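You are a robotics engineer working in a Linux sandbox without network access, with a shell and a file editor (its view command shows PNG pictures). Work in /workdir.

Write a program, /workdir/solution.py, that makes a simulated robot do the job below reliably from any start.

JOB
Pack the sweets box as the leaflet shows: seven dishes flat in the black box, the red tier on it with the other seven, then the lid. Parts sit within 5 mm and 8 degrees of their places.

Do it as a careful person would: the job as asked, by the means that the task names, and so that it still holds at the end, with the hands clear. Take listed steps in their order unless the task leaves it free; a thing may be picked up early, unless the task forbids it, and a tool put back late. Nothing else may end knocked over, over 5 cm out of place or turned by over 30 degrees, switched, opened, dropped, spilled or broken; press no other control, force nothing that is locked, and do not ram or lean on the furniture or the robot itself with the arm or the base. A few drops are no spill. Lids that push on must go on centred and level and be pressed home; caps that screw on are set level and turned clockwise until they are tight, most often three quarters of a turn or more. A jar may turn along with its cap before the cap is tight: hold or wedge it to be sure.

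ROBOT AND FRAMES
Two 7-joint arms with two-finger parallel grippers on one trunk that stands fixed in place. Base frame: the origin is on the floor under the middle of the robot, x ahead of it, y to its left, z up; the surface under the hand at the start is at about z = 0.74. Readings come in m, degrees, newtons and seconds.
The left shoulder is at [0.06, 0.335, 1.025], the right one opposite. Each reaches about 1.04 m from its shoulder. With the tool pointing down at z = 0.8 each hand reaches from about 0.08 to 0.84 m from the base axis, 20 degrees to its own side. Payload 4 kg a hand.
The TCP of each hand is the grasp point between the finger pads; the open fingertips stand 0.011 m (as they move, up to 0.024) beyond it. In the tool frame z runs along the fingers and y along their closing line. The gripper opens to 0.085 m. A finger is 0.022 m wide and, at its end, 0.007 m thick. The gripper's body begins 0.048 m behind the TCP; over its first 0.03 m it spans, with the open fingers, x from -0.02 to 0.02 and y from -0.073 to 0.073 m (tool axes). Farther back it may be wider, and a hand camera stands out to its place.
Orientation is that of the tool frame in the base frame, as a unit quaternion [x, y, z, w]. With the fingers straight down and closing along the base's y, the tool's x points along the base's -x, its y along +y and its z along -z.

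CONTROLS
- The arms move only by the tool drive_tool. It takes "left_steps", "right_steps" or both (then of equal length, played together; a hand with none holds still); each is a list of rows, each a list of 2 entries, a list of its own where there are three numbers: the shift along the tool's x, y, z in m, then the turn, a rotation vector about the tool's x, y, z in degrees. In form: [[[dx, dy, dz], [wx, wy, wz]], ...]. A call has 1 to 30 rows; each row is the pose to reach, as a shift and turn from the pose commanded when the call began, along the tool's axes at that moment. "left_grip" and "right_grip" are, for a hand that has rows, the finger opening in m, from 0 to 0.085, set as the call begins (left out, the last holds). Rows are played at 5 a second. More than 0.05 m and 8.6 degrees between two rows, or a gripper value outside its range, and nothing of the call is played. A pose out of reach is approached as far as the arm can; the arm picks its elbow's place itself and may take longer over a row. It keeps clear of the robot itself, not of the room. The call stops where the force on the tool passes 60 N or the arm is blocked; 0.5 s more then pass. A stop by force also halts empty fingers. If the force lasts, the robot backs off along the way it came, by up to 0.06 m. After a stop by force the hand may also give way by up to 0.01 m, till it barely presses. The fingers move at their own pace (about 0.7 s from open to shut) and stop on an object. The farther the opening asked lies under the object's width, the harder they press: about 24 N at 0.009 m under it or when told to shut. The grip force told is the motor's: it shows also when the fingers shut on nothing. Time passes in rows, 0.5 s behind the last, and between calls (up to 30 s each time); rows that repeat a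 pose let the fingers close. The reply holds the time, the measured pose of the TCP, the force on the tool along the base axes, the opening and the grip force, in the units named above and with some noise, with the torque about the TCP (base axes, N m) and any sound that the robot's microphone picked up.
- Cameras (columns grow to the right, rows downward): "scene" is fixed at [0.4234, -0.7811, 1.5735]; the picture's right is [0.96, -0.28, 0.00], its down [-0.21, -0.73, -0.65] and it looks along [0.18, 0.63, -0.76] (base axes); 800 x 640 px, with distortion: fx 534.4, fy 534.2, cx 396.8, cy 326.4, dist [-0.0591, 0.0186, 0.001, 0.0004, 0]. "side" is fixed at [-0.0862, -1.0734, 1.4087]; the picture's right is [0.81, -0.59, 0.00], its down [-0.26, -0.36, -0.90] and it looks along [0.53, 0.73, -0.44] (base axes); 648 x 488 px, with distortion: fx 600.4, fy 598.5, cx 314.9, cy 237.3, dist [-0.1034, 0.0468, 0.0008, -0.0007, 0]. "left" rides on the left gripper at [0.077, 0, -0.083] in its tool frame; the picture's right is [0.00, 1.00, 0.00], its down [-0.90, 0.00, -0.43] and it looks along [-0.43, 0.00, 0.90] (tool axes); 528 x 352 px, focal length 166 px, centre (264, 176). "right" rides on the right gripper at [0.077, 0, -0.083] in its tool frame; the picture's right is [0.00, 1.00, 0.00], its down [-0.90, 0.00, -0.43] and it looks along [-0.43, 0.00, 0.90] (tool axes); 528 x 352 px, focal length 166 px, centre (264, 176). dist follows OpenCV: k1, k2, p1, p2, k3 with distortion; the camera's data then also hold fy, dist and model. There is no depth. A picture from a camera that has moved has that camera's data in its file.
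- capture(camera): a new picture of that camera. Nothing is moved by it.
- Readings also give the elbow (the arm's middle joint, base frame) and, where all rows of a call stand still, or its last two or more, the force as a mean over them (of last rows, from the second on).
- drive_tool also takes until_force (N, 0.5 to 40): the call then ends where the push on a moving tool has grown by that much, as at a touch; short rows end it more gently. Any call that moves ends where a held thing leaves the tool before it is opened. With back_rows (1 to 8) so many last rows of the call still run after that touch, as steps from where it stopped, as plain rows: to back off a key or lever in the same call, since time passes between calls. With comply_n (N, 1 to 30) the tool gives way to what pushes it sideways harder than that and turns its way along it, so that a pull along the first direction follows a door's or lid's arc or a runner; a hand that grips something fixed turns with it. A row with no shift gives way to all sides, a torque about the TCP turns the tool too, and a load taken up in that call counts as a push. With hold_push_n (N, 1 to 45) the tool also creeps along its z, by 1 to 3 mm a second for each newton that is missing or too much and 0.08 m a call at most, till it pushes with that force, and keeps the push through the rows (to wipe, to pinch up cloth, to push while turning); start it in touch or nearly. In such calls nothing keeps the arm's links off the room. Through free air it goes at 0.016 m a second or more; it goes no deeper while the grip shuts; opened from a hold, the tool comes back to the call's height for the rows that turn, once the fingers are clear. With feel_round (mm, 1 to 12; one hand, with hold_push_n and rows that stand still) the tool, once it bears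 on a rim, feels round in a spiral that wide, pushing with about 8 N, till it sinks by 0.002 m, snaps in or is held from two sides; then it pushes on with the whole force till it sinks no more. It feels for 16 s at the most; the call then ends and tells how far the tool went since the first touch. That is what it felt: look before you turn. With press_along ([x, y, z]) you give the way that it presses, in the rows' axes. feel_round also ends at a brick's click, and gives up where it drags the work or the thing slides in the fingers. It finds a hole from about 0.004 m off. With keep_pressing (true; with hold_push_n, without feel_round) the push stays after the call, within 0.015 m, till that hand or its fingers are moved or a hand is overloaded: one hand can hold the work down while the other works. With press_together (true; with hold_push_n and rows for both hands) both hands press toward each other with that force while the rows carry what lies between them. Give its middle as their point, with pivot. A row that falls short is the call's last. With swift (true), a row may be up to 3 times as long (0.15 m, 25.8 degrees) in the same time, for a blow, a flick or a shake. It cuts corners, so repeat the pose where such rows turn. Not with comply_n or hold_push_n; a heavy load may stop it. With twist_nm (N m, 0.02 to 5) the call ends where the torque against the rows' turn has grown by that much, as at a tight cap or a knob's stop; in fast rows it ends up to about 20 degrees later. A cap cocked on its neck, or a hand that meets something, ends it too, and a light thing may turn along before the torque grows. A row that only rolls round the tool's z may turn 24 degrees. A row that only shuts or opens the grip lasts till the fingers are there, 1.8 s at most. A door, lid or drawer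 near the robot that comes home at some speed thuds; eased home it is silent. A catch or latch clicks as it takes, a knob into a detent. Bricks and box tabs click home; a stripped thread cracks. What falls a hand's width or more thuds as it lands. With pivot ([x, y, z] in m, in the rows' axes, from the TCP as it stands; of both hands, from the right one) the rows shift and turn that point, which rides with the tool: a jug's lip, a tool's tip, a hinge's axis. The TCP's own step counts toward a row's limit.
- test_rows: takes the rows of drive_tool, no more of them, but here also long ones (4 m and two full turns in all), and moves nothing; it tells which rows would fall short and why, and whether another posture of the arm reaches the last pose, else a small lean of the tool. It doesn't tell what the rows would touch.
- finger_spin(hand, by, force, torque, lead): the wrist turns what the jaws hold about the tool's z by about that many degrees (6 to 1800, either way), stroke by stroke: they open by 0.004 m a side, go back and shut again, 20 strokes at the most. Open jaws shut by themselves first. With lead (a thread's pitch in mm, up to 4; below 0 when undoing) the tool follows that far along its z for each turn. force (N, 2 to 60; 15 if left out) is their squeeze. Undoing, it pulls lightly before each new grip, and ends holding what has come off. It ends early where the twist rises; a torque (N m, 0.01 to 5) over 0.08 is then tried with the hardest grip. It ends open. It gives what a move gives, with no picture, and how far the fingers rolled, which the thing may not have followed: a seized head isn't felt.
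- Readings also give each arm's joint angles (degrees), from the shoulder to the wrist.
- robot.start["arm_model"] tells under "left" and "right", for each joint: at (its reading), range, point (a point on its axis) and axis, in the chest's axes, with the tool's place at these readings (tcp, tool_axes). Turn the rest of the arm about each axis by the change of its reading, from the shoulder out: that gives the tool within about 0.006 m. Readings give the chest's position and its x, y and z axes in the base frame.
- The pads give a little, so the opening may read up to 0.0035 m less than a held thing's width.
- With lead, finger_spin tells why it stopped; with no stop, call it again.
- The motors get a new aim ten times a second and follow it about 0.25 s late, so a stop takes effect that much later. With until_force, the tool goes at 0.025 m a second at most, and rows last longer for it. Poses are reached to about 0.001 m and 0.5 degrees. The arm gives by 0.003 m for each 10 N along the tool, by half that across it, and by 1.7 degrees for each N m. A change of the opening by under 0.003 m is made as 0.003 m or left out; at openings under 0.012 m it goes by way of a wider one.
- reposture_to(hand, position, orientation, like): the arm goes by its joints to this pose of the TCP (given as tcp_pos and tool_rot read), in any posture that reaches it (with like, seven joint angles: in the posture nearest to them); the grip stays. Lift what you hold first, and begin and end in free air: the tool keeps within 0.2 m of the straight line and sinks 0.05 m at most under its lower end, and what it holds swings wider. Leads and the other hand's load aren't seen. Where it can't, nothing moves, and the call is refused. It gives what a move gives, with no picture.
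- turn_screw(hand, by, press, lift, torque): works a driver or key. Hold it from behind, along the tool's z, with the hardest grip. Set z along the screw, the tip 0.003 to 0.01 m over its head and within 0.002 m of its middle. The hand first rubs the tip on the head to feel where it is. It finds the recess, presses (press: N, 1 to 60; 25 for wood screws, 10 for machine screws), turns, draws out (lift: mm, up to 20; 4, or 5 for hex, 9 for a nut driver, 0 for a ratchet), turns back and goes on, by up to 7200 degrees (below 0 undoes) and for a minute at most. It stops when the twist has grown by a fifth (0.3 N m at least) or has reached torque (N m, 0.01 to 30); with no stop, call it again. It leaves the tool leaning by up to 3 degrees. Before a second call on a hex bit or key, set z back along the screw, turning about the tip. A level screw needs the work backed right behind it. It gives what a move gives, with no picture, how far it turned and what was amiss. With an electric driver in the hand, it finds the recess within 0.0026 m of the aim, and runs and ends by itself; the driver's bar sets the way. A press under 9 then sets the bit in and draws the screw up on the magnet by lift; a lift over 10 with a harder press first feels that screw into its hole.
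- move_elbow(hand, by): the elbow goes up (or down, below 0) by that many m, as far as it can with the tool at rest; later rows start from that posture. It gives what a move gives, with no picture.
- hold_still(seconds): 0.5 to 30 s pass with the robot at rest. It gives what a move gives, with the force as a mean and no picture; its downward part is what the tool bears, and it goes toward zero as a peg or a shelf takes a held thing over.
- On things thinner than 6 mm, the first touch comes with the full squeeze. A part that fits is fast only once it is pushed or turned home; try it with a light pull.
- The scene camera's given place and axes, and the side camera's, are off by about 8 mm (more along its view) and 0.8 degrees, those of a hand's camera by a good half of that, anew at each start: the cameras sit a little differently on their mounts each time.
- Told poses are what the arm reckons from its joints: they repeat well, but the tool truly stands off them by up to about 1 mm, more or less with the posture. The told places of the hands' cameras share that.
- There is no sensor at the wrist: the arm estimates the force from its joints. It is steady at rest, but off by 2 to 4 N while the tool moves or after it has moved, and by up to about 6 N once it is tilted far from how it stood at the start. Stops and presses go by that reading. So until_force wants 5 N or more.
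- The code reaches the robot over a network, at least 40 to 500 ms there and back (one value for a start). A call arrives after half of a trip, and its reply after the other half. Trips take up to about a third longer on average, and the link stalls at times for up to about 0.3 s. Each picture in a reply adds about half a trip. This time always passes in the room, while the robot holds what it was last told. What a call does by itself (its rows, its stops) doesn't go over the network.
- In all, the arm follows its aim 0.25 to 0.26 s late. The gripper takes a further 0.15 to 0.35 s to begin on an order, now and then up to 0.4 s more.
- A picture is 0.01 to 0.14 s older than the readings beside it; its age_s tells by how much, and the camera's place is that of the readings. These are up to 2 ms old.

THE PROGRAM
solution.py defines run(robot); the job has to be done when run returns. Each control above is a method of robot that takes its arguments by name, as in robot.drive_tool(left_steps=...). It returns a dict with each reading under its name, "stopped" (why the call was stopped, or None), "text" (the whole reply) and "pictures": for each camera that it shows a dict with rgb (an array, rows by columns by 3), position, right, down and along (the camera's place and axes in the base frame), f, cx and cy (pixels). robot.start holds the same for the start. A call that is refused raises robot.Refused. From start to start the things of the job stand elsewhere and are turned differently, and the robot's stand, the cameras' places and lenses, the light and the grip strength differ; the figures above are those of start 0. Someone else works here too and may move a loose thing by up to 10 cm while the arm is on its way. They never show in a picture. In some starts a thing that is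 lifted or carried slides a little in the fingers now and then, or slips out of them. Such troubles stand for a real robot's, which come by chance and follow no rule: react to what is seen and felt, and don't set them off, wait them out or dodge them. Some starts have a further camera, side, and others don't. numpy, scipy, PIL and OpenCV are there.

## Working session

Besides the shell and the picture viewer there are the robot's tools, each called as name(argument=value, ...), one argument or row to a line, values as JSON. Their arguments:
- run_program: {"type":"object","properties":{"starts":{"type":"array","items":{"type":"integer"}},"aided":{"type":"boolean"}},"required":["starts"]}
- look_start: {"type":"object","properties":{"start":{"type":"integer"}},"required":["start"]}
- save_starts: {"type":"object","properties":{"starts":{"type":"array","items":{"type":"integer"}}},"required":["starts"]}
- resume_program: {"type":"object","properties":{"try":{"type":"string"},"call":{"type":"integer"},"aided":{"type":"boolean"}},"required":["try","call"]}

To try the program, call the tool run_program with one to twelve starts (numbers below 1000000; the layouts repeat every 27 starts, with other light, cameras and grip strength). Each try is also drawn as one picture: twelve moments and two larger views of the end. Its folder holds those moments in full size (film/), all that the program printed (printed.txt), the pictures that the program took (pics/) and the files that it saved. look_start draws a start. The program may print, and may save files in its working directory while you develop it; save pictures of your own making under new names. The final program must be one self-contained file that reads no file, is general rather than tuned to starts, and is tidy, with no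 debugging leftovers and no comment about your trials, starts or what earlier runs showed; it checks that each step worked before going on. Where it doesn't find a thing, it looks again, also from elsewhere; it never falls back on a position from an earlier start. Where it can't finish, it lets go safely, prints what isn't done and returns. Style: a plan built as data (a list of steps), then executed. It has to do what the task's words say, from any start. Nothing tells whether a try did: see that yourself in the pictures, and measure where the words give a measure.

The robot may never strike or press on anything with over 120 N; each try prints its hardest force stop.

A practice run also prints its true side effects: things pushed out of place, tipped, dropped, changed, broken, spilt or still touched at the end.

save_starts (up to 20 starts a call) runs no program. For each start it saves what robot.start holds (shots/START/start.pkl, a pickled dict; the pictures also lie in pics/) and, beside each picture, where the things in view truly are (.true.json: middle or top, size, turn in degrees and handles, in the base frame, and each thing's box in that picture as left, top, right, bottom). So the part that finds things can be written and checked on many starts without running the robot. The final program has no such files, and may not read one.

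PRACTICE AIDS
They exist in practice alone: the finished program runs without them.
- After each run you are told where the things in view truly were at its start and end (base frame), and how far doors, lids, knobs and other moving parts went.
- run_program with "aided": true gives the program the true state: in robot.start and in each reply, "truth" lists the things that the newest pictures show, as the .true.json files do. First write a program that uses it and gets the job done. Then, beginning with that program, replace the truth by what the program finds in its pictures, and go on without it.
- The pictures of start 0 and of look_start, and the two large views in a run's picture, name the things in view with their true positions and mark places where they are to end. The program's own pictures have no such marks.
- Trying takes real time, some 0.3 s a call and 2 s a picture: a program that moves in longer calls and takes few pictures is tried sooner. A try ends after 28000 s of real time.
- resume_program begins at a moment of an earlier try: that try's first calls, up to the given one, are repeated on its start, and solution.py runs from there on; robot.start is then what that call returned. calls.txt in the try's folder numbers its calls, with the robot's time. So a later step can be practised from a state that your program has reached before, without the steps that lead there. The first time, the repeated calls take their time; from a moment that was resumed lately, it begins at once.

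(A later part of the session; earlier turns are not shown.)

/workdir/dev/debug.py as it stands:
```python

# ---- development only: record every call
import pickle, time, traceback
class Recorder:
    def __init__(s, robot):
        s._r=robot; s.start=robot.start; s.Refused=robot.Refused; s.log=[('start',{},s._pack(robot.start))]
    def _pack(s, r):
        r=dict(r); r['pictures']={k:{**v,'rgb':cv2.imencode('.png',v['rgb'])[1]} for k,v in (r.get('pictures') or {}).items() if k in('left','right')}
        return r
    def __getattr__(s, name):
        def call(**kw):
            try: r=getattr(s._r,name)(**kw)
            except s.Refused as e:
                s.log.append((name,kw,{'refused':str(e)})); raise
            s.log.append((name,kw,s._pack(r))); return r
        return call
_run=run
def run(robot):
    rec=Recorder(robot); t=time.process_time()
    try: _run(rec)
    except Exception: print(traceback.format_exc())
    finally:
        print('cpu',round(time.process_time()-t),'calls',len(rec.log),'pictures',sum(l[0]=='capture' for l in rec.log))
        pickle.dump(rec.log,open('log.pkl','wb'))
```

```bash
cd /workdir; cat dev/mk.sh; cat dev/p1_model.py; cat dev/p2_vision.py
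```

```text
#!/bin/sh
# mk.sh [extra files]: development build
cd /workdir; cat dev/p[0-9]_*.py "$@" dev/debug.py > solution.py; python3 -c "import ast;ast.parse(open('solution.py').read())"; wc -l solution.py
"""Pack the sweets box: a tangram of dishes, the red tier, a flower of dishes, the lid.

Every part is found and measured with the hand cameras by fitting the edges of its model to the
pictures. Lengths are in metres, angles in degrees unless a name says otherwise.
"""
import copy
import functools
import itertools
from dataclasses import dataclass, field

import cv2
import numpy as np
from scipy.optimize import least_squares
from scipy.spatial.transform import Rotation

# ---------------------------------------------------------------- rigid motions

UP = np.array([0.0, 0.0, 1.0])


def turn(rotvec):
    """Rotation matrix of a rotation vector in radians."""
    return cv2.Rodrigues(np.asarray(rotvec, float))[0]


def rotvec(rot):
    return Rotation.from_matrix(rot).as_rotvec()


def rot_z(degrees):
    return turn(UP * np.radians(degrees))


def frame(position, rot=np.eye(3)):
    pose = np.eye(4)
    pose[:3, :3], pose[:3, 3] = rot, position
    return pose


def flat(x, y, z, yaw):
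    return frame([x, y, z], rot_z(yaw))


def inverse(pose):
    return frame(-pose[:3, :3].T @ pose[:3, 3], pose[:3, :3].T)


def apply(pose, points):
    return np.asarray(points) @ pose[:3, :3].T + pose[:3, 3]


def shifted(pose, by):
    return frame(pose[:3, 3] + by, pose[:3, :3])


def nudged(pose, step):
    """The pose shifted by step[:3] and turned about its own origin by step[3:] (base axes, radians)."""
    return frame(pose[:3, 3] + step[:3], turn(step[3:]) @ pose[:3, :3])


def yaw_of(pose):
    return np.degrees(np.arctan2(pose[..., 1, 0] - pose[..., 0, 1], pose[..., 0, 0] + pose[..., 1, 1]))


def tilt_of(pose):
    return np.degrees(np.arccos(np.clip(pose[2, 2], -1, 1)))


def wrap(angle, period=360.0):
    return (angle + period / 2) % period - period / 2


def unit(vectors):
    return vectors / np.maximum(np.linalg.norm(vectors, axis=-1, keepdims=True), 1e-12)


# ---------------------------------------------------------------- the parts and the leaflet

TABLE = 0.74
PATTERN = 0.086
DISH_GAP, DISH_HEIGHT, DISH_RIM = 0.001, 0.0275, 0.004
DISH_CHAMFER, KNOB_RADIUS, KNOB_TOP = 0.0032, 0.0079, 0.0436
BOX_HALF, BOX_HEIGHT, BOX_WALL, BOX_FLOOR = 0.0915, 0.058, 0.0045, 0.006
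FOOT = 0.006
LID_TOP, LID_KNOB_RADIUS, LID_KNOB_TOP = 0.0114, 0.0147, 0.0378

HEX_X, HEX_Y = 0.54, 0.54 * np.sqrt(0.75)
TANGRAM = [("red", [(-1, 1), (0, 0), (1, 1)]),
           ("red", [(-1, -1), (0, 0), (-1, 1)]),
           ("green", [(1, 0), (0, -1), (1, -1)]),
           ("blue", [(-1, -1), (0, -1), (0.5, -0.5), (-0.5, -0.5)]),
           ("yellow", [(1, 1), (0.5, 0.5), (1, 0)]),
           ("white", [(0, 0), (0.5, -0.5), (1, 0), (0.5, 0.5)]),
           ("yellow", [(0.5, -0.5), (0, 0), (-0.5, -0.5)])]
FLOWER = [("purple", [(-1, 1), (-1, 0), (-HEX_X, 0), (-HEX_X / 2, HEX_Y), (-0.5, 1)]),
          ("teal", [(1, 1), (0.5, 1), (HEX_X / 2, HEX_Y), (HEX_X, 0), (1, 0)]),
          ("purple", [(1, -1), (1, 0), (HEX_X, 0), (HEX_X / 2, -HEX_Y), (0.5, -1)]),
          ("teal", [(-1, -1), (-0.5, -1), (-HEX_X / 2, -HEX_Y), (-HEX_X, 0), (-1, 0)]),
          ("pink", [(0.5, 1), (-0.5, 1), (-HEX_X / 2, HEX_Y), (HEX_X / 2, HEX_Y)]),
          ("pink", [(-0.5, -1), (0.5, -1), (HEX_X / 2, -HEX_Y), (-HEX_X / 2, -HEX_Y)]),
          ("orange", [(HEX_X * np.cos(a), HEX_X * np.sin(a)) for a in np.radians(range(0, 360, 60))])]
SYMMETRY = {"blue": 2, "white": 4, "orange": 6, "box": 4, "tier": 4, "lid": 4}

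OUTER, INNER, BOTTOM, KNOB = range(4)


def outward(polygon):
    """Outward normals of the sides of an anticlockwise polygon."""
    sides = unit(np.roll(polygon, -1, 0) - polygon)
    return np.column_stack([sides[:, 1], -sides[:, 0]])


def inset(polygon, by):
    after = outward(polygon)
    before = np.roll(after, 1, 0)
    return polygon - by * (before + after) / (1 + np.sum(before * after, 1, keepdims=True))


def centroid(polygon):
    after = np.roll(polygon, -1, 0)
    areas = polygon[:, 0] * after[:, 1] - polygon[:, 1] * after[:, 0]
    return (polygon + after).T @ areas / (3 * areas.sum())


def square(half):
    return half * np.array([(-1.0, -1), (1, -1), (1, 1), (-1, 1)])


def circle(radius, corners=16):
    angles = np.arange(corners) * 2 * np.pi / corners
    return radius * np.column_stack([np.cos(angles), np.sin(angles)])


def at_height(points, z):
    return np.column_stack([points, np.full(len(points), z)])


class Solid:
    """An upright convex prism."""

    def __init__(self, polygon, low, high):
        normals = outward(polygon)
        self.normals = np.vstack([at_height(normals, 0), UP, -UP])
        self.offsets = np.r_[np.sum(normals * polygon, 1), high, -low]
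        self.polygon, self.low, self.high = polygon, low, high
        self.corners = np.vstack([at_height(polygon, low), at_height(polygon, high)])

    def skin(self, spacing):
        """Points all over the surface."""
        ring = np.vstack([np.linspace(start, end, int(np.linalg.norm(end - start) / spacing) + 1, endpoint=False)
                          for start, end in zip(self.polygon, np.roll(self.polygon, -1, 0))])
        levels = np.linspace(self.low, self.high, int((self.high - self.low) / spacing) + 2)
        inner = (ring[::2] + centroid(self.polygon)) / 2
        return np.vstack([at_height(ring, z) for z in levels] + [at_height(inner, z) for z in (self.low, self.high)])

    def depth(self, points):
        """How deep the points lie inside; below zero, about how far outside."""
        return (self.offsets - points @ self.normals.T).min(-1)

    def blocks(self, eye, points, margin):
        """Which of the sight lines from the eye to the points pass through the solid grown by the margin."""
        room = self.offsets + margin - self.normals @ eye
        rate = (points - eye) @ self.normals.T
        cut = room / np.where(np.abs(rate) < 1e-12, 1e-12, rate)
        enter = np.where(rate < 0, cut, 0).max(1)
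        leave = np.where(rate >= 0, cut, 1).min(1)
        return np.maximum(enter, 0) < np.minimum(leave, 1)


class Shape:
    """The model of one kind of part: convex solids, and points along the edges that show in pictures."""

    def __init__(self, name, outline, top, handle):
        self.name, self.outline, self.top = name, outline, top
        self.handle, self.opening = handle, handle + 0.013
        self.period = 360.0 / SYMMETRY.get(name, 1)
        self.radius, self.dish = np.linalg.norm(outline, axis=1).max(), name not in ("box", "tier", "lid")
        self.solids = []
        self.points, self.tangents, self.sides = np.zeros((3, 0, 3))
        self.edges = np.zeros(0, int)

    def add_points(self, points, tangent, side, edge):
        count = len(points)
        self.points = np.vstack([self.points, points])
        self.tangents = np.vstack([self.tangents, np.tile(tangent, (count, 1))])
        self.sides = np.vstack([self.sides, np.tile(side, (count, 1))])
        self.edges = np.r_[self.edges, np.full(count, edge)]

    def add_ring(self, polygon, z, edge, spacing, spare):
        """Points round a level polygon; 'sides' are the normals of the upright faces that meet there."""
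        for start, end, normal in zip(polygon, np.roll(polygon, -1, 0), outward(polygon)):
            length = np.linalg.norm(end - start)
            count = max(1, int((length - 2 * spare) / spacing))
            along = spare + (np.arange(count) + 0.5) * (length - 2 * spare) / count
            tangent = (end - start) / length
            side = -normal if edge == INNER else normal
            self.add_points(at_height(start + along[:, None] * tangent, z), [*tangent, 0], [*side, 0], edge)


def dish_shape(name, outline):
    shape = Shape(name, outline, DISH_HEIGHT, 2 * KNOB_RADIUS)
    shape.solids = [Solid(outline, 0, DISH_HEIGHT), Solid(circle(KNOB_RADIUS, 8), DISH_HEIGHT, KNOB_TOP)]
    shape.add_ring(outline, DISH_HEIGHT, OUTER, 0.0025, 0.005)
    shape.add_ring(inset(outline, DISH_RIM), DISH_HEIGHT, INNER, 0.0025, 0.003)
    shape.add_ring(outline, DISH_CHAMFER, BOTTOM, 0.005, 0.005)
    shape.add_ring(circle(KNOB_RADIUS), KNOB_TOP, KNOB, 1, 0)
    return shape


def tray_shape(name, foot):
    top = foot + BOX_HEIGHT
    outer, inner = square(BOX_HALF), square(BOX_HALF - BOX_WALL)
    shape = Shape(name, outer, top, BOX_WALL + 0.002)
    shape.solids = [Solid(np.array([outer[k - 1], outer[k], inner[k], inner[k - 1]]), foot, top) for k in range(4)]
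    shape.solids.append(Solid(outer, foot, foot + BOX_FLOOR))
    shape.add_ring(outer, top, OUTER, 0.004, 0.004)
    shape.add_ring(inner, top, INNER, 0.004, 0.004)
    shape.add_ring(outer, foot + 0.0006, BOTTOM, 0.006, 0.004)
    return shape


def lid_shape():
    shape = Shape("lid", square(BOX_HALF), LID_TOP, 2 * LID_KNOB_RADIUS)
    shape.solids = [Solid(shape.outline, FOOT, LID_TOP), Solid(circle(LID_KNOB_RADIUS, 8), LID_TOP, LID_KNOB_TOP)]
    shape.add_ring(shape.outline, LID_TOP, OUTER, 0.004, 0.004)
    shape.add_ring(shape.outline, FOOT, BOTTOM, 0.004, 0.004)
    shape.add_ring(circle(LID_KNOB_RADIUS, 24), LID_KNOB_TOP, KNOB, 1, 0)
    return shape


def heading(vector):
    return np.degrees(np.arctan2(vector[1], vector[0]))


def read_pattern(pattern, floor, shapes):
    """The places (kind, pose in the tray) of a pattern's dishes; adds each new kind to the shapes."""
    places = []
    for name, corners in pattern:
        tile = PATTERN * np.array(corners, float)
        middle = centroid(tile)
        outline = inset(tile, DISH_GAP) - middle
        if name not in shapes:
            shapes[name] = dish_shape(name, outline)
        first = shapes[name].outline
        places.append((name, flat(*middle, floor, heading(outline[1] - outline[0]) - heading(first[1] - first[0]))))
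    return places


SHAPES = {"box": tray_shape("box", 0), "tier": tray_shape("tier", FOOT), "lid": lid_shape()}
PLACES = {"box": read_pattern(TANGRAM, BOX_FLOOR, SHAPES), "tier": read_pattern(FLOWER, FOOT + BOX_FLOOR, SHAPES)}


@dataclass(eq=False)
class Part:
    """A real part: its model, its pose while that is known (origin under its middle), and the tray that bears it."""
    shape: Shape
    pose: np.ndarray = None
    tray: "Part" = None

    @property
    def name(self):
        return self.shape.name

    def solids(self):
        return [(self.pose, solid) for solid in self.shape.solids]

    def turns(self, pose):
        """The poses that look the same as this one for a part of this shape."""
        return [pose @ flat(0, 0, 0, yaw) for yaw in np.arange(0, 359, self.shape.period)]


def all_parts():
    dishes = [name for places in PLACES.values() for name, _ in places]
    return [Part(SHAPES[name]) for name in ["box", "tier", "lid", *dishes]]


# ---------------------------------------------------------------- the gripper

ALONG_X = frame([0, 0, 0], np.array([[0.0, 0, 1], [1, 0, 0], [0, 1, 0]]))
CAMERA_BODY = Solid(np.array([(0.02, -0.046), (0.1, -0.046), (0.1, 0.046), (0.02, 0.046)]), -0.13, -0.072)
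WRIST_BODY = Solid(circle(0.048, 8), -0.2, -0.1)


def fingertip(opening):
    """How far the fingertips stand beyond the TCP."""
    return np.interp(opening, [0.015, 0.035, 0.06, 0.085], [0.0245, 0.0235, 0.019, 0.011])


def gripper_solids(opening):
    """The fingers, their links and the gripper's body, as (pose in the tool frame, solid)."""
    y, z = opening / 2, fingertip(opening)
    sections = [(0.011, [(y, z), (y, z - 0.04), (y + 0.014, z - 0.04), (y + 0.012, z - 0.012), (y + 0.007, z)]),
                (0.0135, [(y, z - 0.04), (y, z - 0.06), (y + 0.035, z - 0.06), (y + 0.035, z - 0.048),
                          (y + 0.016, z - 0.04)]),
                (0.0195, [(y + 0.001, z - 0.052), (0.007, -0.075), (0.022, -0.075), (y + 0.017, z - 0.052)]),
                (0.0135, [(y + 0.018, z - 0.048), (0.03, -0.095), (0.076, -0.095), (0.076, -0.072),
                          (y + 0.035, z - 0.048)])]
    solids = [Solid(np.array([(-0.045, -0.12), (0.045, -0.12), (0.035, -0.052), (-0.035, -0.052)]), -0.022, 0.022)]
    for half, section in sections:
        section = np.array(section)
        solids += [Solid(section, -half, half), Solid((section * [-1, 1])[::-1], -half, half)]
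    return [(ALONG_X, solid) for solid in solids]


# ---------------------------------------------------------------- seeing

HUES = {"red": 4, "green": 115, "blue": 214, "yellow": 45, "purple": 272, "teal": 176, "pink": 348, "orange": 26,
        "tier": 3, "lid": 3, "gold": 45}
OPPONENT = np.array([[1 / 3, 1 / 3, 1 / 3], [2 / 3, -1 / 3, -1 / 3], [0, 0.577, -0.577]], np.float32)
PROFILE_STEP = 0.5


def ramp(value, low, high):
    return np.clip((value - low) / (high - low), 0, 1)


@dataclass(eq=False)
class Mount:
    """How a hand camera truly sits, against where it is told to be."""
    pose: np.ndarray = field(default_factory=lambda: np.eye(4))
    known: bool = False


class View:
    """A hand camera's picture, as brightness (the table has 1) and two colour channels."""

    def __init__(self, picture, mount, tool, opening):
        rgb = picture["rgb"].astype(np.float32)
        high, low = rgb.max(2), rgb.min(2)
        grey = (high - low < 0.25 * high) & (low > 70)
        white = np.median(rgb[grey], 0) if grey.sum() > 2000 else np.full(3, 160, np.float32)
        self.image = (rgb / white) @ OPPONENT.T
        u, _, vt = np.linalg.svd(np.column_stack([picture["right"], picture["down"], picture["along"]]))
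        self.told = frame(picture["position"], u @ vt)
        self.focal, self.centre = picture["f"], np.array([picture["cx"], picture["cy"]]) - 0.5
        self.mount, self.slack = mount, np.zeros(6)
        self.tool, self.fingers = tool, gripper_solids(opening)

    def moved(self, tool):
        """This view as it would be from another tool pose, to tell what could be seen from there."""
        view = copy.copy(self)
        view.tool, view.told = tool, tool @ inverse(self.tool) @ self.told
        return view

    @property
    def pose(self):
        return nudged(self.told @ self.mount.pose, self.slack)

    @property
    def middle(self):
        """The point of the table round which the picture shows most."""
        return (self.hit(self.centre, TABLE) + self.pose[:3, 3]) / 2

    def project(self, points):
        """Pixels and depths of points."""
        local = apply(inverse(self.pose), points)
        depth = np.maximum(local[..., 2], 1e-3)
        return self.focal * local[..., :2] / depth[..., None] + self.centre, depth

    def hit(self, pixel, z):
        """The point at this height that a pixel shows."""
        pose = self.pose
        ray = pose[:3, :3] @ np.r_[(pixel - self.centre) / self.focal, 1]
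        return pose[:3, 3] + ray * (z - pose[2, 3]) / ray[2]

    def shows(self, points, others=(), border=4):
        """Which points lie in the picture, hidden neither by the gripper nor by the other solids."""
< truncated lines 372-375 >
...       gripper = [(self.tool @ pose, solid) for pose, solid in self.fingers]
        for solids, margin in ((gripper, 0.002 if self.mount.known else 0.006), (others, 0.0005)):
            for pose, solid in solids:
                back = inverse(pose)
                seen[seen] = ~solid.blocks(apply(back, eye), apply(back, points[seen]), margin)
        return seen

    def sample(self, pixels):
        pixels = pixels.astype(np.float32)
        return cv2.remap(self.image, pixels[..., 0], pixels[..., 1], cv2.INTER_CUBIC, borderMode=cv2.BORDER_REPLICATE)


def likeness(colour, pixels):
    """From 0 to 1, how well the pixels could show a surface of that colour."""
    light, chroma = pixels[..., 0], np.hypot(pixels[..., 1], pixels[..., 2])
    if colour == "box":
        return ramp(light, 0.95, 0.65) * ramp(chroma, 0.16, 0.08)
    if colour == "white":
        return ramp(light, 0.6, 0.9) * ramp(chroma, 0.14, 0.07)
    hue = np.degrees(np.arctan2(pixels[..., 2], pixels[..., 1]))
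    return ramp(np.abs(wrap(hue - HUES[colour])), 26, 12) * ramp(chroma, 0.03, 0.1)


def edge_sense(colour, edge, facing, change):
    """From 0 to 1, whether the picture changes the way it does at this edge of a part.

    change holds the three channels of the unit change toward the part's surface; facing tells where the edge's
    upright face is turned to the camera.
    """
    brighter = change[0]
    if colour == "box":
        sense = -brighter if edge == BOTTOM else np.where(facing, brighter, -brighter if edge == OUTER else 1)
    else:
        sense = -brighter if edge == BOTTOM else brighter
        if colour != "white":
            hue = np.float32(np.radians(HUES[colour]))
            sense = np.maximum(sense, change[1] * np.cos(hue) + change[2] * np.sin(hue))
    return ramp(sense, -0.05, 0.25)


def strength(size):
    return size ** 2 / (size ** 2 + 0.035 ** 2)


class Evidence:
    """The edges that one picture shows near the visible model points of a part."""

    def __init__(self, view, part, others, reach):
        shape, pose, camera = part.shape, part.pose, view.pose
        points = apply(pose, shape.points)
        rays = unit(camera[:3, 3] - points)
        sides, up = shape.sides @ pose[:3, :3].T, pose[:3, 2]
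        slant = np.sum(rays * sides, 1)
        pixels, depth = view.project(points)
        across = unit(np.cross(shape.tangents @ pose[:3, :3].T, rays))
        across *= np.sign(np.sum(across * np.where((shape.edges == BOTTOM)[:, None], up, -sides), 1))[:, None]
        local = across @ camera[:3, :3]
        normals = unit(local[:, :2])
        gains = across * (view.focal / depth / np.maximum(np.linalg.norm(local[:, :2], axis=1), 1e-6))[:, None]
        wall = np.abs(gains @ up) * (shape.top - shape.points[:, 2].min())
        clear = np.where(slant > 0, wall > 3, shape.edges != BOTTOM) | (shape.edges == INNER) | (shape.edges == KNOB)
        keep = np.flatnonzero(clear & (rays @ up > 0.2))
        lifted = points[keep] + 0.002 * rays[keep] + 0.001 * (sides[keep] + up)
        keep = keep[view.shows(lifted, others)]
        self.view, self.part, self.index = view, part, keep
        self.pixels, self.normals, self.gains, self.facing = pixels[keep], normals[keep], gains[keep], slant[keep] > 0
        self.steps = np.arange(-reach, reach + 1e-6, PROFILE_STEP)
        self.peaks = np.zeros((2, len(keep), len(self.steps)))
        if len(keep):
            self.find_peaks()

    def find_peaks(self):
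        """Along each point's normal: where the colour changes fastest, and how much that is like the edge sought."""
        pad = 5
        steps = self.steps[0] + PROFILE_STEP * np.arange(-pad, len(self.steps) + pad)
        line = self.pixels[:, None] + steps[None, :, None] * self.normals[:, None]
        aside = self.normals[:, None, ::-1] * [1, -1]
        colours = sum(self.view.sample(line + k * aside) for k in (-1.2, 0, 1.2)) / 3

        def ahead(by):
            return colours[:, pad - 1 + by:colours.shape[1] - pad + 1 + by]

        slope = (ahead(1) - ahead(-1)) * 0.4 + (ahead(2) - ahead(-2)) * 0.3
        size, fit = np.linalg.norm(slope, axis=-1) + 1e-6, np.zeros(slope.shape[:2])
        name, edges = self.part.name, self.part.shape.edges[self.index]
        for edge in np.unique(edges):
            rows = edges == edge
            colour = "gold" if (name, edge) == ("lid", KNOB) else name
            fit[rows] = (edge_sense(colour, edge, self.facing[rows, None], np.moveaxis(slope[rows], -1, 0) / size[rows])
                         * (0.2 + 0.8 * likeness(colour, ahead(3)[rows])))
        before, here, after = size[:, :-2], size[:, 1:-1], size[:, 2:]
        top = (here >= before) & (here > after)
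        exact = 0.5 * (before - after) / np.minimum(before - 2 * here + after, -1e-9)
        self.peaks[0] = self.steps + PROFILE_STEP * np.clip(exact, -0.5, 0.5)
        self.peaks[1] = top * fit[:, 1:-1] * strength(here)

    def points(self):
        return apply(self.part.pose, self.part.shape.points[self.index])

    def match(self, width):
        """For each point: how far (pixels) the likeliest edge lies from it now, and the weight of that match."""
        moved = np.sum((self.view.project(self.points())[0] - self.pixels) * self.normals, 1)
        misses = self.peaks[0] - moved[:, None]
        weights = self.peaks[1] * np.exp(-0.5 * (misses / width) ** 2)
        best = weights.argmax(1)[:, None]
        return np.take_along_axis(misses, best, 1)[:, 0], np.take_along_axis(weights, best, 1)[:, 0]

    def jacobian(self, pivot):
        """Pixels along the normals for a shift of the part and for its turn about the pivot."""
        return np.hstack([self.gains, np.cross(self.points() - pivot, self.gains)])

    def rate(self, trials, width):
        """The summed edge strength that the points would meet after each trial step of the part."""
        spread = np.exp(-0.5 * ((self.steps[:, None] - self.steps) / width) ** 2)
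        table = np.pad((self.peaks[1][:, :, None] * spread).max(1), ((0, 0), (1, 1))).astype(np.float32)
        moved = trials.astype(np.float32) @ self.jacobian(self.part.pose[:3, 3]).T.astype(np.float32)
        cells = np.clip(np.rint((moved - self.steps[0]) / PROFILE_STEP + 1), 0, table.shape[1] - 1).astype(np.int32)
        return table[np.arange(len(table)), cells].sum(1)


def obstacles(parts, but=None):
    return [solid for part in parts if part is not but and part.pose is not None for solid in part.solids()]


def spread(shift, height, lean, yaw):
    """Standard deviations of a pose along and about the base axes, from millimetres and degrees."""
    return np.r_[np.array([shift, shift, height]) / 1000, np.radians([lean, lean, yaw])]


RESTING, LOOSE = spread(50, 0.4, 0.1, 50), spread(50, 20, 15, 50)
ARM_SLACK, MOUNT_SPREAD = spread(0.6, 0.4, 0.08, 0.06), spread(6, 12, 0.7, 0.7)
EDGE_NOISE = np.array([0.7, 0.7, 1.5, 0.9])


def difference(pose, reference):
    return np.r_[pose[:3, 3] - reference[:3, 3], rotvec(pose[:3, :3] @ reference[:3, :3].T)]


def search(views, part, others, shift, angle):
    """Slide and turn the part on its support, within these bounds, to where its edges meet the most edges."""
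    for _ in range(2):
        step = max(shift / 9, 0.0004)
        shifts = np.arange(-shift, shift + 1e-9, step)
        angles = np.radians(angle) * np.linspace(-1, 1, 2 * int(min(10, 1 + np.radians(angle) * part.shape.radius / step)) + 1)
        trials = np.zeros((len(shifts) ** 2 * len(angles), 6))
        trials[:, [0, 1, 5]] = list(itertools.product(shifts, shifts, angles))
        rates = -1e-3 * np.linalg.norm(trials, axis=1)
        for view in views:
            scale = view.focal / max(view.project(part.pose[:3, 3] + UP * part.shape.top)[1], 0.08)
            reach = min(40.0, np.ceil(3 + scale * (1.4 * shift + np.radians(angle) * part.shape.radius)))
            evidence = Evidence(view, part, others, reach)
            if len(evidence.index):
                rates = rates + evidence.rate(trials, max(0.7, 0.6 * step * scale))
        part.pose = nudged(part.pose, trials[rates.argmax()])
        shift, angle = min(shift, 2.5 * step), min(angle, max(2.0, angle / 3))
        if shift < 0.002:
            break


def adjust(views, priors, parts, mounts=(), widths=(1.5, 0.8)):
    """Least-squares fit of poses to the pictures' edges.

    priors maps each part to be fitted to (expected pose, its spread); the other parts only hide edges.
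    The mounts given are fitted too. Returns for each part the edge weight found, the number of points
    looked for, and the standard deviations of its pose.
    """
    blocks = [*priors, *mounts, *(views if len(views) > 1 else [])]
    column = {block: slice(6 * k, 6 * k + 6) for k, block in enumerate(blocks)}
    for width in widths:
        found = [Evidence(view, part, obstacles(parts, part), 2 + 2 * np.ceil(width))
                 for view in views for part in priors]
        found = [evidence for evidence in found if len(evidence.index)]
        for _ in range(4):
            normal, pull = np.zeros((6 * len(blocks),) * 2), np.zeros(6 * len(blocks))
            for block in blocks:
                if block in priors:
                    off, sigma = difference(block.pose, priors[block][0]), priors[block][1]
                elif block in mounts:
                    off, sigma = difference(block.pose, np.eye(4)), MOUNT_SPREAD
                else:
                    off, sigma = block.slack, ARM_SLACK
                normal[column[block], column[block]] += np.diag(sigma ** -2.0)
                pull[column[block]] -= off / sigma ** 2
            for evidence in found:
                misses, weights = evidence.match(width)
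                view = evidence.view
                by_camera = -evidence.jacobian(view.pose[:3, 3])
                terms = [(evidence.part, evidence.jacobian(evidence.part.pose[:3, 3])), (view, by_camera),
                         (view.mount, by_camera @ np.kron(np.eye(2), view.told[:3, :3]))]
                terms = [(column[block], jacobian) for block, jacobian in terms if block in column]
                for rows, first in terms:
                    weighted = first.T * weights / EDGE_NOISE[evidence.part.shape.edges[evidence.index]] ** 2
                    pull[rows] += weighted @ misses
                    for columns, second in terms:
                        normal[rows, columns] += weighted @ second
            step = np.linalg.solve(normal, pull)
            for block in blocks:
                if isinstance(block, View):
                    block.slack = block.slack + step[column[block]]
                else:
                    block.pose = nudged(block.pose, step[column[block]])
    sigmas = np.sqrt(np.diag(np.linalg.inv(normal)))
    return {part: Fit(sum(evidence.match(1.0)[1].sum() for evidence in found if evidence.part is part),
                      sum(len(evidence.index) for evidence in found if evidence.part is part), sigmas[column[part]])
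            for part in priors}


@dataclass
class Fit:
    weight: float
    count: int
    sigmas: np.ndarray

    @property
    def share(self):
        return self.weight / max(self.count, 25)


class Overhead:
    """A picture laid onto a level plane, with how its colours change in each direction."""
    CELL, TURNS, MARGIN = 0.002, 24, 68

    def __init__(self, view, around, within, z):
        self.cells = int(2 * within / self.CELL)
        self.corner = np.asarray(around[:2]) - within
        steps = self.CELL * np.arange(-self.MARGIN, self.cells + self.MARGIN)
        x, y = np.meshgrid(self.corner[0] + steps, self.corner[1] + steps, indexing="ij")
        points = np.dstack([x, y, np.full_like(x, z)])
        self.image = view.sample(np.clip(view.project(points)[0], -10, 2000))
        coarse = points[2::4, 2::4]
        shown = view.shows(coarse.reshape(-1, 3)).reshape(coarse.shape[:2]).astype(np.float32)
        self.shown = cv2.resize(shown, x.shape)
        to_camera = (view.pose[:3, 3] - points)[..., :2].astype(np.float32)
        slopes = [cv2.Sobel(self.image, cv2.CV_32F, dx, 1 - dx, scale=1 / 8) for dx in (0, 1)]
        steepest = sum(np.einsum("ijk,ijk->ij", slope, slope) for slope in slopes) + 1e-9
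        self.directions = []
        for angle in np.arange(self.TURNS) * 2 * np.pi / self.TURNS:
            side = np.array([np.cos(angle), np.sin(angle)], np.float32)
            slope = -side[0] * slopes[0] - side[1] * slopes[1]
            size = np.sqrt(np.einsum("ijk,ijk->ij", slope, slope)) + 1e-6
            sharp = strength(size) * (size ** 2 / steepest) ** 2 * self.shown
            self.directions.append((side, to_camera @ side > 0, cv2.split(slope / size[..., None]), sharp))

    def responses(self, colour, edge):
        """For each direction of an edge's upright face: how much each cell looks like that edge."""
        like, unseen = 0.15 + 0.85 * likeness(colour, self.image), 0.2 * (1 - self.shown)
        maps = []
        for side, facing, change, sharp in self.directions:
            inside = cv2.warpAffine(like, np.float32([[1, 0, side[1]], [0, 1, side[0]]]), like.shape)
            response = edge_sense(colour, edge, facing, change) * inside * sharp
            maps.append((response * facing if edge == BOTTOM else response) + unseen)
        return maps


def propose(overhead, shape, base, count):
    """The likeliest poses of a level part that stands at the base height; overhead(z) gives the picture at a height."""
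    rims = {"box": [OUTER], "tier": [OUTER], "lid": [OUTER]}.get(shape.name, [OUTER, INNER])
    plane = overhead(base + shape.top)
    maps = dict.fromkeys(rims, plane.responses(shape.name, OUTER))
    if shape.name in PLACES:
        maps[BOTTOM] = overhead(base + shape.points[:, 2].min()).responses(shape.name, BOTTOM)
    chosen = np.flatnonzero(np.isin(shape.edges, list(maps)))
    chosen = chosen[::max(1, len(chosen) // 50)]
    best, best_yaw = np.zeros((2, plane.cells, plane.cells), np.float32)
    for yaw in np.arange(0, shape.period, min(6, np.degrees(0.004 / shape.radius))):
        rot = rot_z(yaw)
        cells = np.rint(shape.points[chosen] @ rot.T / plane.CELL).astype(int) + plane.MARGIN
        sides = shape.sides[chosen] @ rot.T
        turns = np.rint(np.arctan2(sides[:, 1], sides[:, 0]) / (2 * np.pi) * plane.TURNS).astype(int) % plane.TURNS
        total = np.zeros_like(best)
        for edge, direction, (i, j, _) in zip(shape.edges[chosen], turns, cells):
            total += maps[edge][direction][i:i + plane.cells, j:j + plane.cells]
        best_yaw[total > best] = yaw
        np.maximum(best, total, out=best)
    poses = []
    while len(poses) < count and best.max() > 0.26 * len(chosen):
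        i, j = np.unravel_index(best.argmax(), best.shape)
        poses.append(flat(*(plane.corner + plane.CELL * np.array([i, j])), base, best_yaw[i, j]))
        best[max(0, i - 6):i + 7, max(0, j - 6):j + 7] = 0
    return poses
```

```bash
cd /workdir; cat dev/p3_arm.py; cat dev/p4_scene.py
```

```text
# ---------------------------------------------------------------- the arms

FLIP = frame([0, 0, 0], np.diag([1.0, -1, -1]))
LONGEST_REACH, WIDEST_ROLL = 0.722, 142
PARKING, ELBOW_UP = (0.32, 0.52, 1.05, 0, 0), [-35, 2, 0, 104, 0, 75, 0]


class Trouble(Exception):
    """Something did not go as planned; the step looks again and starts over."""


def aimed(position, yaw, tilt):
    """A tool pose: the camera's side has this heading, and the fingers lean that way by the tilt."""
    return frame(position, rot_z(yaw) @ turn([0, -np.radians(tilt), 0])) @ FLIP


def glide(start, goal, spin, shares):
    """Poses between two upright ones, turning about the vertical by the amount nearest to the spin."""
    leans = [rotvec(pose[:3, :3] @ rot_z(-yaw_of(pose))) for pose in (start, goal)]
    spin += wrap(yaw_of(goal) - yaw_of(start) - spin)
    return [frame(start[:3, 3] + share * (goal - start)[:3, 3],
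                  turn(leans[0] + share * (leans[1] - leans[0])) @ rot_z(yaw_of(start) + share * spin))
            for share in shares]


class Arm:
    """One arm with its gripper and camera."""

    def __init__(self, robot, name):
        self.robot, self.name, self.mount, self.view = robot, name, Mount(), None
        model = robot.start["arm_model"][name]
        joints = np.array(model["point"])[[1, 3, 5]]
        self.shoulder = robot.start["chest position"] + joints[0] @ np.array(robot.start["chest axes"])
        self.upper, self.fore, self.hand = np.linalg.norm(np.diff([*joints, model["tcp"]], axis=0), axis=1)
        self.side = np.sign(self.shoulder[1])
        self.roll_sign = -np.sign(np.dot(model["axis"][6], model["tool_axes"][2]))
        self.read(robot.start)
        self.aim = self.pose

    def read(self, reply):
        rot = Rotation.from_quat(reply[f"{self.name}_tool_rot"]).as_matrix()
        self.pose = frame(reply[f"{self.name}_tcp_pos"], rot)
        self.width = reply[f"{self.name}_width"]
        self.joints = reply[f"{self.name}_joint angles"]
        return reply["stopped"]

    def look(self):
        picture = self.robot.capture(camera=self.name)["pictures"][self.name]
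        self.view = View(picture, self.mount, self.pose, self.width)
        return self.view

    def wrist(self, tools):
        """The wrist's place from the shoulder, the arm's heading, and the hand's roll against that heading."""
        wrist = tools[..., :3, 3] - self.hand * tools[..., :3, 2] - self.shoulder
        bearing = np.degrees(np.arctan2(wrist[..., 1], wrist[..., 0]))
        return wrist, bearing, wrap(yaw_of(tools @ FLIP) - bearing)

    def strain(self, tools):
        """How awkward each tool pose is for this arm with its elbow up; infinite where it is out of reach."""
        wrist, bearing, roll = self.wrist(tools)
        length, level = np.linalg.norm(wrist, axis=-1), np.linalg.norm(wrist[..., :2], axis=-1)
        droop = np.arccos(np.clip((length ** 2 + self.fore ** 2 - self.upper ** 2) / (2 * length * self.fore), -1, 1))
        pitch = np.arctan2(wrist[..., 2], level) - droop
        along = np.sum(wrist[..., :2] * tools[..., :2, 2], -1) / level
        bend = np.degrees(np.arccos(np.clip(np.cos(pitch) * along + np.sin(pitch) * tools[..., 2, 2], -1, 1)))
        able = ((length < LONGEST_REACH) & (level > 0.27) & (np.abs(roll) < WIDEST_ROLL) & (bend > 25) & (bend < 107)
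                & (self.side * bearing > -62))
        strain = (np.maximum(length - 0.66, 0) / 0.045) ** 2 + (roll / 130) ** 4 + (np.maximum(45 - bend, 0) / 15) ** 2
        return np.where(able, strain, np.inf)

    def station(self, x, y, z, roll, tilt):
        """A tool pose on this arm's own side, its heading counted from the arm's."""
        position = np.array([x, self.side * y, z])
        return aimed(position, heading(position - self.shoulder) + self.side * roll, tilt)

    def play(self, poses, **options):
        """Drive through the poses; returns why the arm stopped, if it did.

        Rows count from the pose last commanded. The aim keeps track of it and is drawn toward the readings.
        """
        for first in range(0, len(poses), 30):
            steps = [inverse(self.aim) @ pose for pose in poses[first:first + 30]]
            rows = [[step[:3, 3].tolist(), np.degrees(rotvec(step[:3, :3])).tolist()] for step in steps]
            stopped = self.read(self.robot.drive_tool(**{f"{self.name}_steps": rows}, **options))
            if stopped:
                self.aim = self.pose
                return stopped
            self.aim = self.aim @ steps[-1]
        self.aim = nudged(self.aim, 0.25 * difference(self.pose, self.aim))
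        return None

    def route(self, goal, grasp, pace):
        """Tool poses to the goal that keep a thing held with this grasp level and the wrist within its range."""
        _, bearing, roll = self.wrist(np.array([self.aim, goal]))
        told = self.roll_sign * self.joints[6]
        spin = bearing[1] + roll[1] - bearing[0] - (told + wrap(roll[0] - told))
        lean = np.degrees(np.linalg.norm(goal[:3, 2] - self.aim[:3, 2]))
        rows = max(np.linalg.norm((goal - self.aim)[:3, 3]) / pace, np.hypot(spin, lean) / 7.5)
        shares = np.linspace(0, 1, int(1.3 * rows) + 3)[1:]
        shares -= 0.3 * np.sin(2 * np.pi * shares) / (2 * np.pi)
        back = inverse(grasp)
        return [pose @ grasp for pose in glide(self.aim @ back, goal @ back, spin, shares)]

    def go(self, goal, grasp=FLIP, pace=0.042, opening=None):
        """Move through free air."""
        options = {} if opening is None else {f"{self.name}_grip": opening}
        stopped = self.play([*self.route(goal, grasp, pace), goal], **options)
        if stopped or np.linalg.norm((goal - self.pose)[:3, 3]) > 0.008:
            raise Trouble(f"the {self.name} arm did not arrive: {stopped or 'it fell short'}")

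    def rise(self, z, pace=0.03):
        if self.aim[2, 3] < z - 0.002:
            self.go(shifted(self.aim, UP * (z - self.aim[2, 3])), pace=pace)

    def creep(self, goal, force):
        """Move slowly in a straight line until the push grows by the force; returns whether it did."""
        way = difference(goal, self.aim)
        shares = np.linspace(0, 1, int(np.linalg.norm(way[:3]) / 0.004) + 2)[1:]
        return bool(self.play([nudged(self.aim, share * way) for share in shares], until_force=force))

    def grip(self, opening):
        self.play([self.aim], **{f"{self.name}_grip": opening})

    def park(self):
        """Go aside, into a posture with the elbow up."""
        self.rise(TABLE + 0.25)
        goal = self.station(*PARKING)
        try:
            stopped = self.read(self.robot.reposture_to(
                hand=self.name, position=goal[:3, 3].tolist(),
                orientation=Rotation.from_matrix(goal[:3, :3]).as_quat().tolist(), like=ELBOW_UP))
            self.aim = self.pose if stopped else goal
        except self.robot.Refused:
            self.go(goal)


# ---------------------------------------------------------------- finding the parts

@dataclass
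class Sighting:
    part: Part
    fit: Fit
    view: View

    @property
    def merit(self):
        return self.fit.weight - 0.5 * self.fit.count


def sightings(view, shapes, base, around, within, others=()):
    """Everything in one picture that looks like one of these shapes standing at the base height."""
    found, overhead = [], functools.cache(lambda z: Overhead(view, around, within, z))
    for shape in shapes:
        for pose in propose(overhead, shape, base, 4):
            part = Part(shape, pose)
            search([view], part, obstacles(others), 0.003, 4)
            prior = RESTING if view.mount.known else spread(50, 5, 0.5, 50)
            fit = adjust([view], {part: (part.pose, prior)}, [part, *others], widths=(2, 1))[part]
            if fit.share > 0.48 and fit.count >= 0.2 * len(shape.points):
                found.append(Sighting(part, fit, view))
    return found


def alike(first, second, distance, angle):
    """Whether two parts are of one kind and stand at about the same place."""
    return (first.shape is second.shape and np.linalg.norm((first.pose - second.pose)[:3, 3]) < distance
            and abs(wrap(yaw_of(first.pose) - yaw_of(second.pose), first.shape.period)) < angle)


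def rough_in(mount, seen):
    """Set the camera's mount so that sightings of the same part agree, and put them on the table accordingly."""
    pixels = [one.view.project(apply(one.part.pose, UP * one.part.shape.top))[0] for one in seen]
    good = [k for k, one in enumerate(seen) if one.fit.share > 0.55 and one.fit.count > 0.45 * len(one.part.shape.points)]
    pairs = np.array([(a, b) for a, b in itertools.combinations(good, 2)
                      if seen[a].view is not seen[b].view and alike(seen[a].part, seen[b].part, 0.04, 4)], int)

    def places(step):
        mount.pose = nudged(np.eye(4), step * MOUNT_SPREAD)
        return np.array([one.view.hit(pixel, TABLE + one.part.shape.top)[:2] for one, pixel in zip(seen, pixels)])

    def misses(step):
        return np.r_[np.diff(places(step)[pairs], axis=1).ravel() / 0.002, step]

    step = np.zeros(6)
    for loss in ("soft_l1", "cauchy") if len(pairs) else ():
        step = least_squares(misses, step, loss=loss).x
    for one, place in zip(seen, places(step)):
        one.part.pose = flat(*place, TABLE, yaw_of(one.part.pose))


def overlap(first, second):
    """How deep two parts would stand in one another."""
    depths = [solid.depth(apply(inverse(a.pose) @ b.pose, np.vstack([b.shape.points, UP * b.shape.top / 2]))).max()
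              for a, b in ((first, second), (second, first)) for solid in a.shape.solids]
    return max(depths)


def weigh(views, seen, others):
    """Fit each distinct sighting to all the pictures."""
    weighed = []
    for one in sorted(seen, key=lambda one: -one.merit):
        if not any(alike(one.part, done.part, 0.006, 5) for done in weighed):
            part = Part(one.part.shape, one.part.pose)
            search(views, part, obstacles(others), 0.003, 3)
            fit = adjust(views, {part: (part.pose, RESTING)}, [part, *others])[part]
            weighed.append(Sighting(part, fit, one.view))
    return weighed


def choose(seen, wanted, others):
    """Give the wanted parts the poses of the best sightings that leave room for one another and for the others."""
    chosen = []
    for one in sorted(seen, key=lambda one: -one.merit * (1 if one.part.shape.dish else 2)):
        part = next((part for part in wanted if part.shape is one.part.shape and part.pose is None), None)
        taken = [other for other in (*wanted, *others) if other.pose is not None]
        if part and one.fit.share > 0.56 and all(overlap(one.part, other) < 0.006 and not alike(one.part, other, 0.02, 360)
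                                                 for other in taken):
            part.pose = one.part.pose
            chosen.append(part)
    return chosen


def calibrate(mount, views):
    """Work out how the camera sits from pictures all round the parts; returns the parts that they show."""
    seen = [one for view in views for one in sightings(view, SHAPES.values(), TABLE, view.middle, 0.24)]
    rough_in(mount, seen)
    mount.known = True
    parts = choose(weigh(views, seen, []), all_parts(), [])
    priors = {part: (flat(*part.pose[:2, 3], TABLE, yaw_of(part.pose)), RESTING) for part in parts}
    fits = adjust(views, priors, parts, [mount], (2, 1.2, 0.8))
    return [Sighting(part, fit, None) for part, fit in fits.items()]


class Scene:
    """Where all the parts are, kept up to date from each new picture."""

    def __init__(self):
        self.parts = all_parts()
        self.box, self.tier, self.lid = self.parts[:3]
        self.held = None

    def known(self, but=None):
        return [part for part in self.parts if part.pose is not None and part is not but]

    def covered(self, part):
        """Whether a part belongs to a tray that has been closed."""
        tray = part.tray if part.shape.dish else part
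        return tray is not None and any(other.tray is tray for other in (self.tier, self.lid))

    def rest(self, part):
        """The level pose in which the part would rest where it is: on the table, in a tray or on one."""
        z = TABLE
        for tray in (self.box, self.tier):
            if tray.pose is not None and tray is not part and tray is not self.held and part is not self.box:
                local = apply(inverse(tray.pose), part.pose[:3, 3])
                if np.abs(local[:2]).max() < BOX_HALF - BOX_WALL and local[2] > -0.005:
                    above = BOX_FLOOR - BOX_HEIGHT if part.shape.dish else -FOOT
                    z = max(z, self.rest(tray)[2, 3] + tray.shape.top + above)
        return flat(*part.pose[:2, 3], z, yaw_of(part.pose))

    def resting(self, part):
        return abs(part.pose[2, 3] - self.rest(part)[2, 3]) < 0.0025 and tilt_of(part.pose) < (3 if part.shape.dish else 1)

    def bring_along(self, part, before):
        """Move the rest of a stack the way that one of its trays has moved."""
        def root(one):
            return root(one.tray) if one.tray else one

        if not part.shape.dish:
            change = flat(*part.pose[:2, 3], 0, yaw_of(part.pose)) @ inverse(flat(*before[:2, 3], 0, yaw_of(before)))
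            for other in self.known(part):
                if root(other) is root(part):
                    other.pose = change @ other.pose

    def refit(self, view, part, expected, prior, shift, angle):
        part.pose = expected
        search([view], part, obstacles(self.parts, part), shift, angle)
        return adjust([view], {part: (expected, prior)}, self.parts)[part]

    def track(self, view, part):
        """Measure a standing part anew, also if it has been moved; returns the fit if the picture shows the part."""
        before, level = part.pose, self.resting(part)
        expected, prior = (self.rest(part), spread(3, 0.6, 0.2, 3)) if level else (before, spread(4, 4, 4, 4))
        fit = self.refit(view, part, expected, prior, 0.003 if part.shape.dish and part.tray else 0.006, 3)
        if fit.share < 0.62 and level and not (part.shape.dish and part.tray):
            others = [other for other in self.known(part) if not self.covered(other) and other.tray is not part]
            rivals = [one for one in sightings(view, [part.shape], expected[2, 3], expected[:3, 3], 0.125, others)
                      if one.fit.share > max(0.6, fit.share + 0.15) and one.merit > 8]
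            moved = Part(part.shape)
            if choose(rivals, [moved], [other for other in others if other is not self.held]):
                part.pose = nearest(moved.turns(moved.pose), before)
                fit = next(one.fit for one in rivals if one.part.pose is moved.pose)
        if fit.share < 0.45:
            part.pose = before
            return None
        self.bring_along(part, before)
        return fit

    def observe(self, view):
        """Measure all standing parts that the picture shows well; returns their fits."""
        fits = {}
        for part in self.known(self.held):
            if not self.covered(part) and np.linalg.norm((part.pose - view.pose)[:2, 3]) < 0.2 + part.shape.radius:
                if len(Evidence(view, part, obstacles(self.parts, part), 1).index) > max(30, 0.15 * len(part.shape.points)):
                    fits[part] = self.track(view, part)
        return {part: fit for part, fit in fits.items() if fit}

    def gauge(self, view, part, expected):
        """Measure a part that should be at the expected pose but may have slid or tipped; returns the fit."""
        fit = self.refit(view, part, expected, spread(1.5, 1.0, 1.0, 1.5), 0.002, 2)
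        if fit.share < 0.65:
            best, knob = (fit.weight + 5, fit, part.pose), apply(expected, UP * KNOB_TOP)
            leans = [(0, 0)] + [(lean, way) for lean in (5, 11, 18) for way in range(0, 360, 45)]
            for lean, way in leans:
                tipped = frame(knob, turn(rot_z(way)[0] * np.radians(lean))) @ frame(-knob) @ expected
                fit = self.refit(view, part, tipped, spread(8, 6, 6, 10), 0.008, 12)
                best = max(best, (fit.weight, fit, part.pose), key=lambda trial: trial[0])
            _, fit, part.pose = best
        return fit


def nearest(poses, reference):
    """The pose that is turned least against the reference."""
    return min(poses, key=lambda pose: abs(wrap(yaw_of(pose) - yaw_of(reference))))
```

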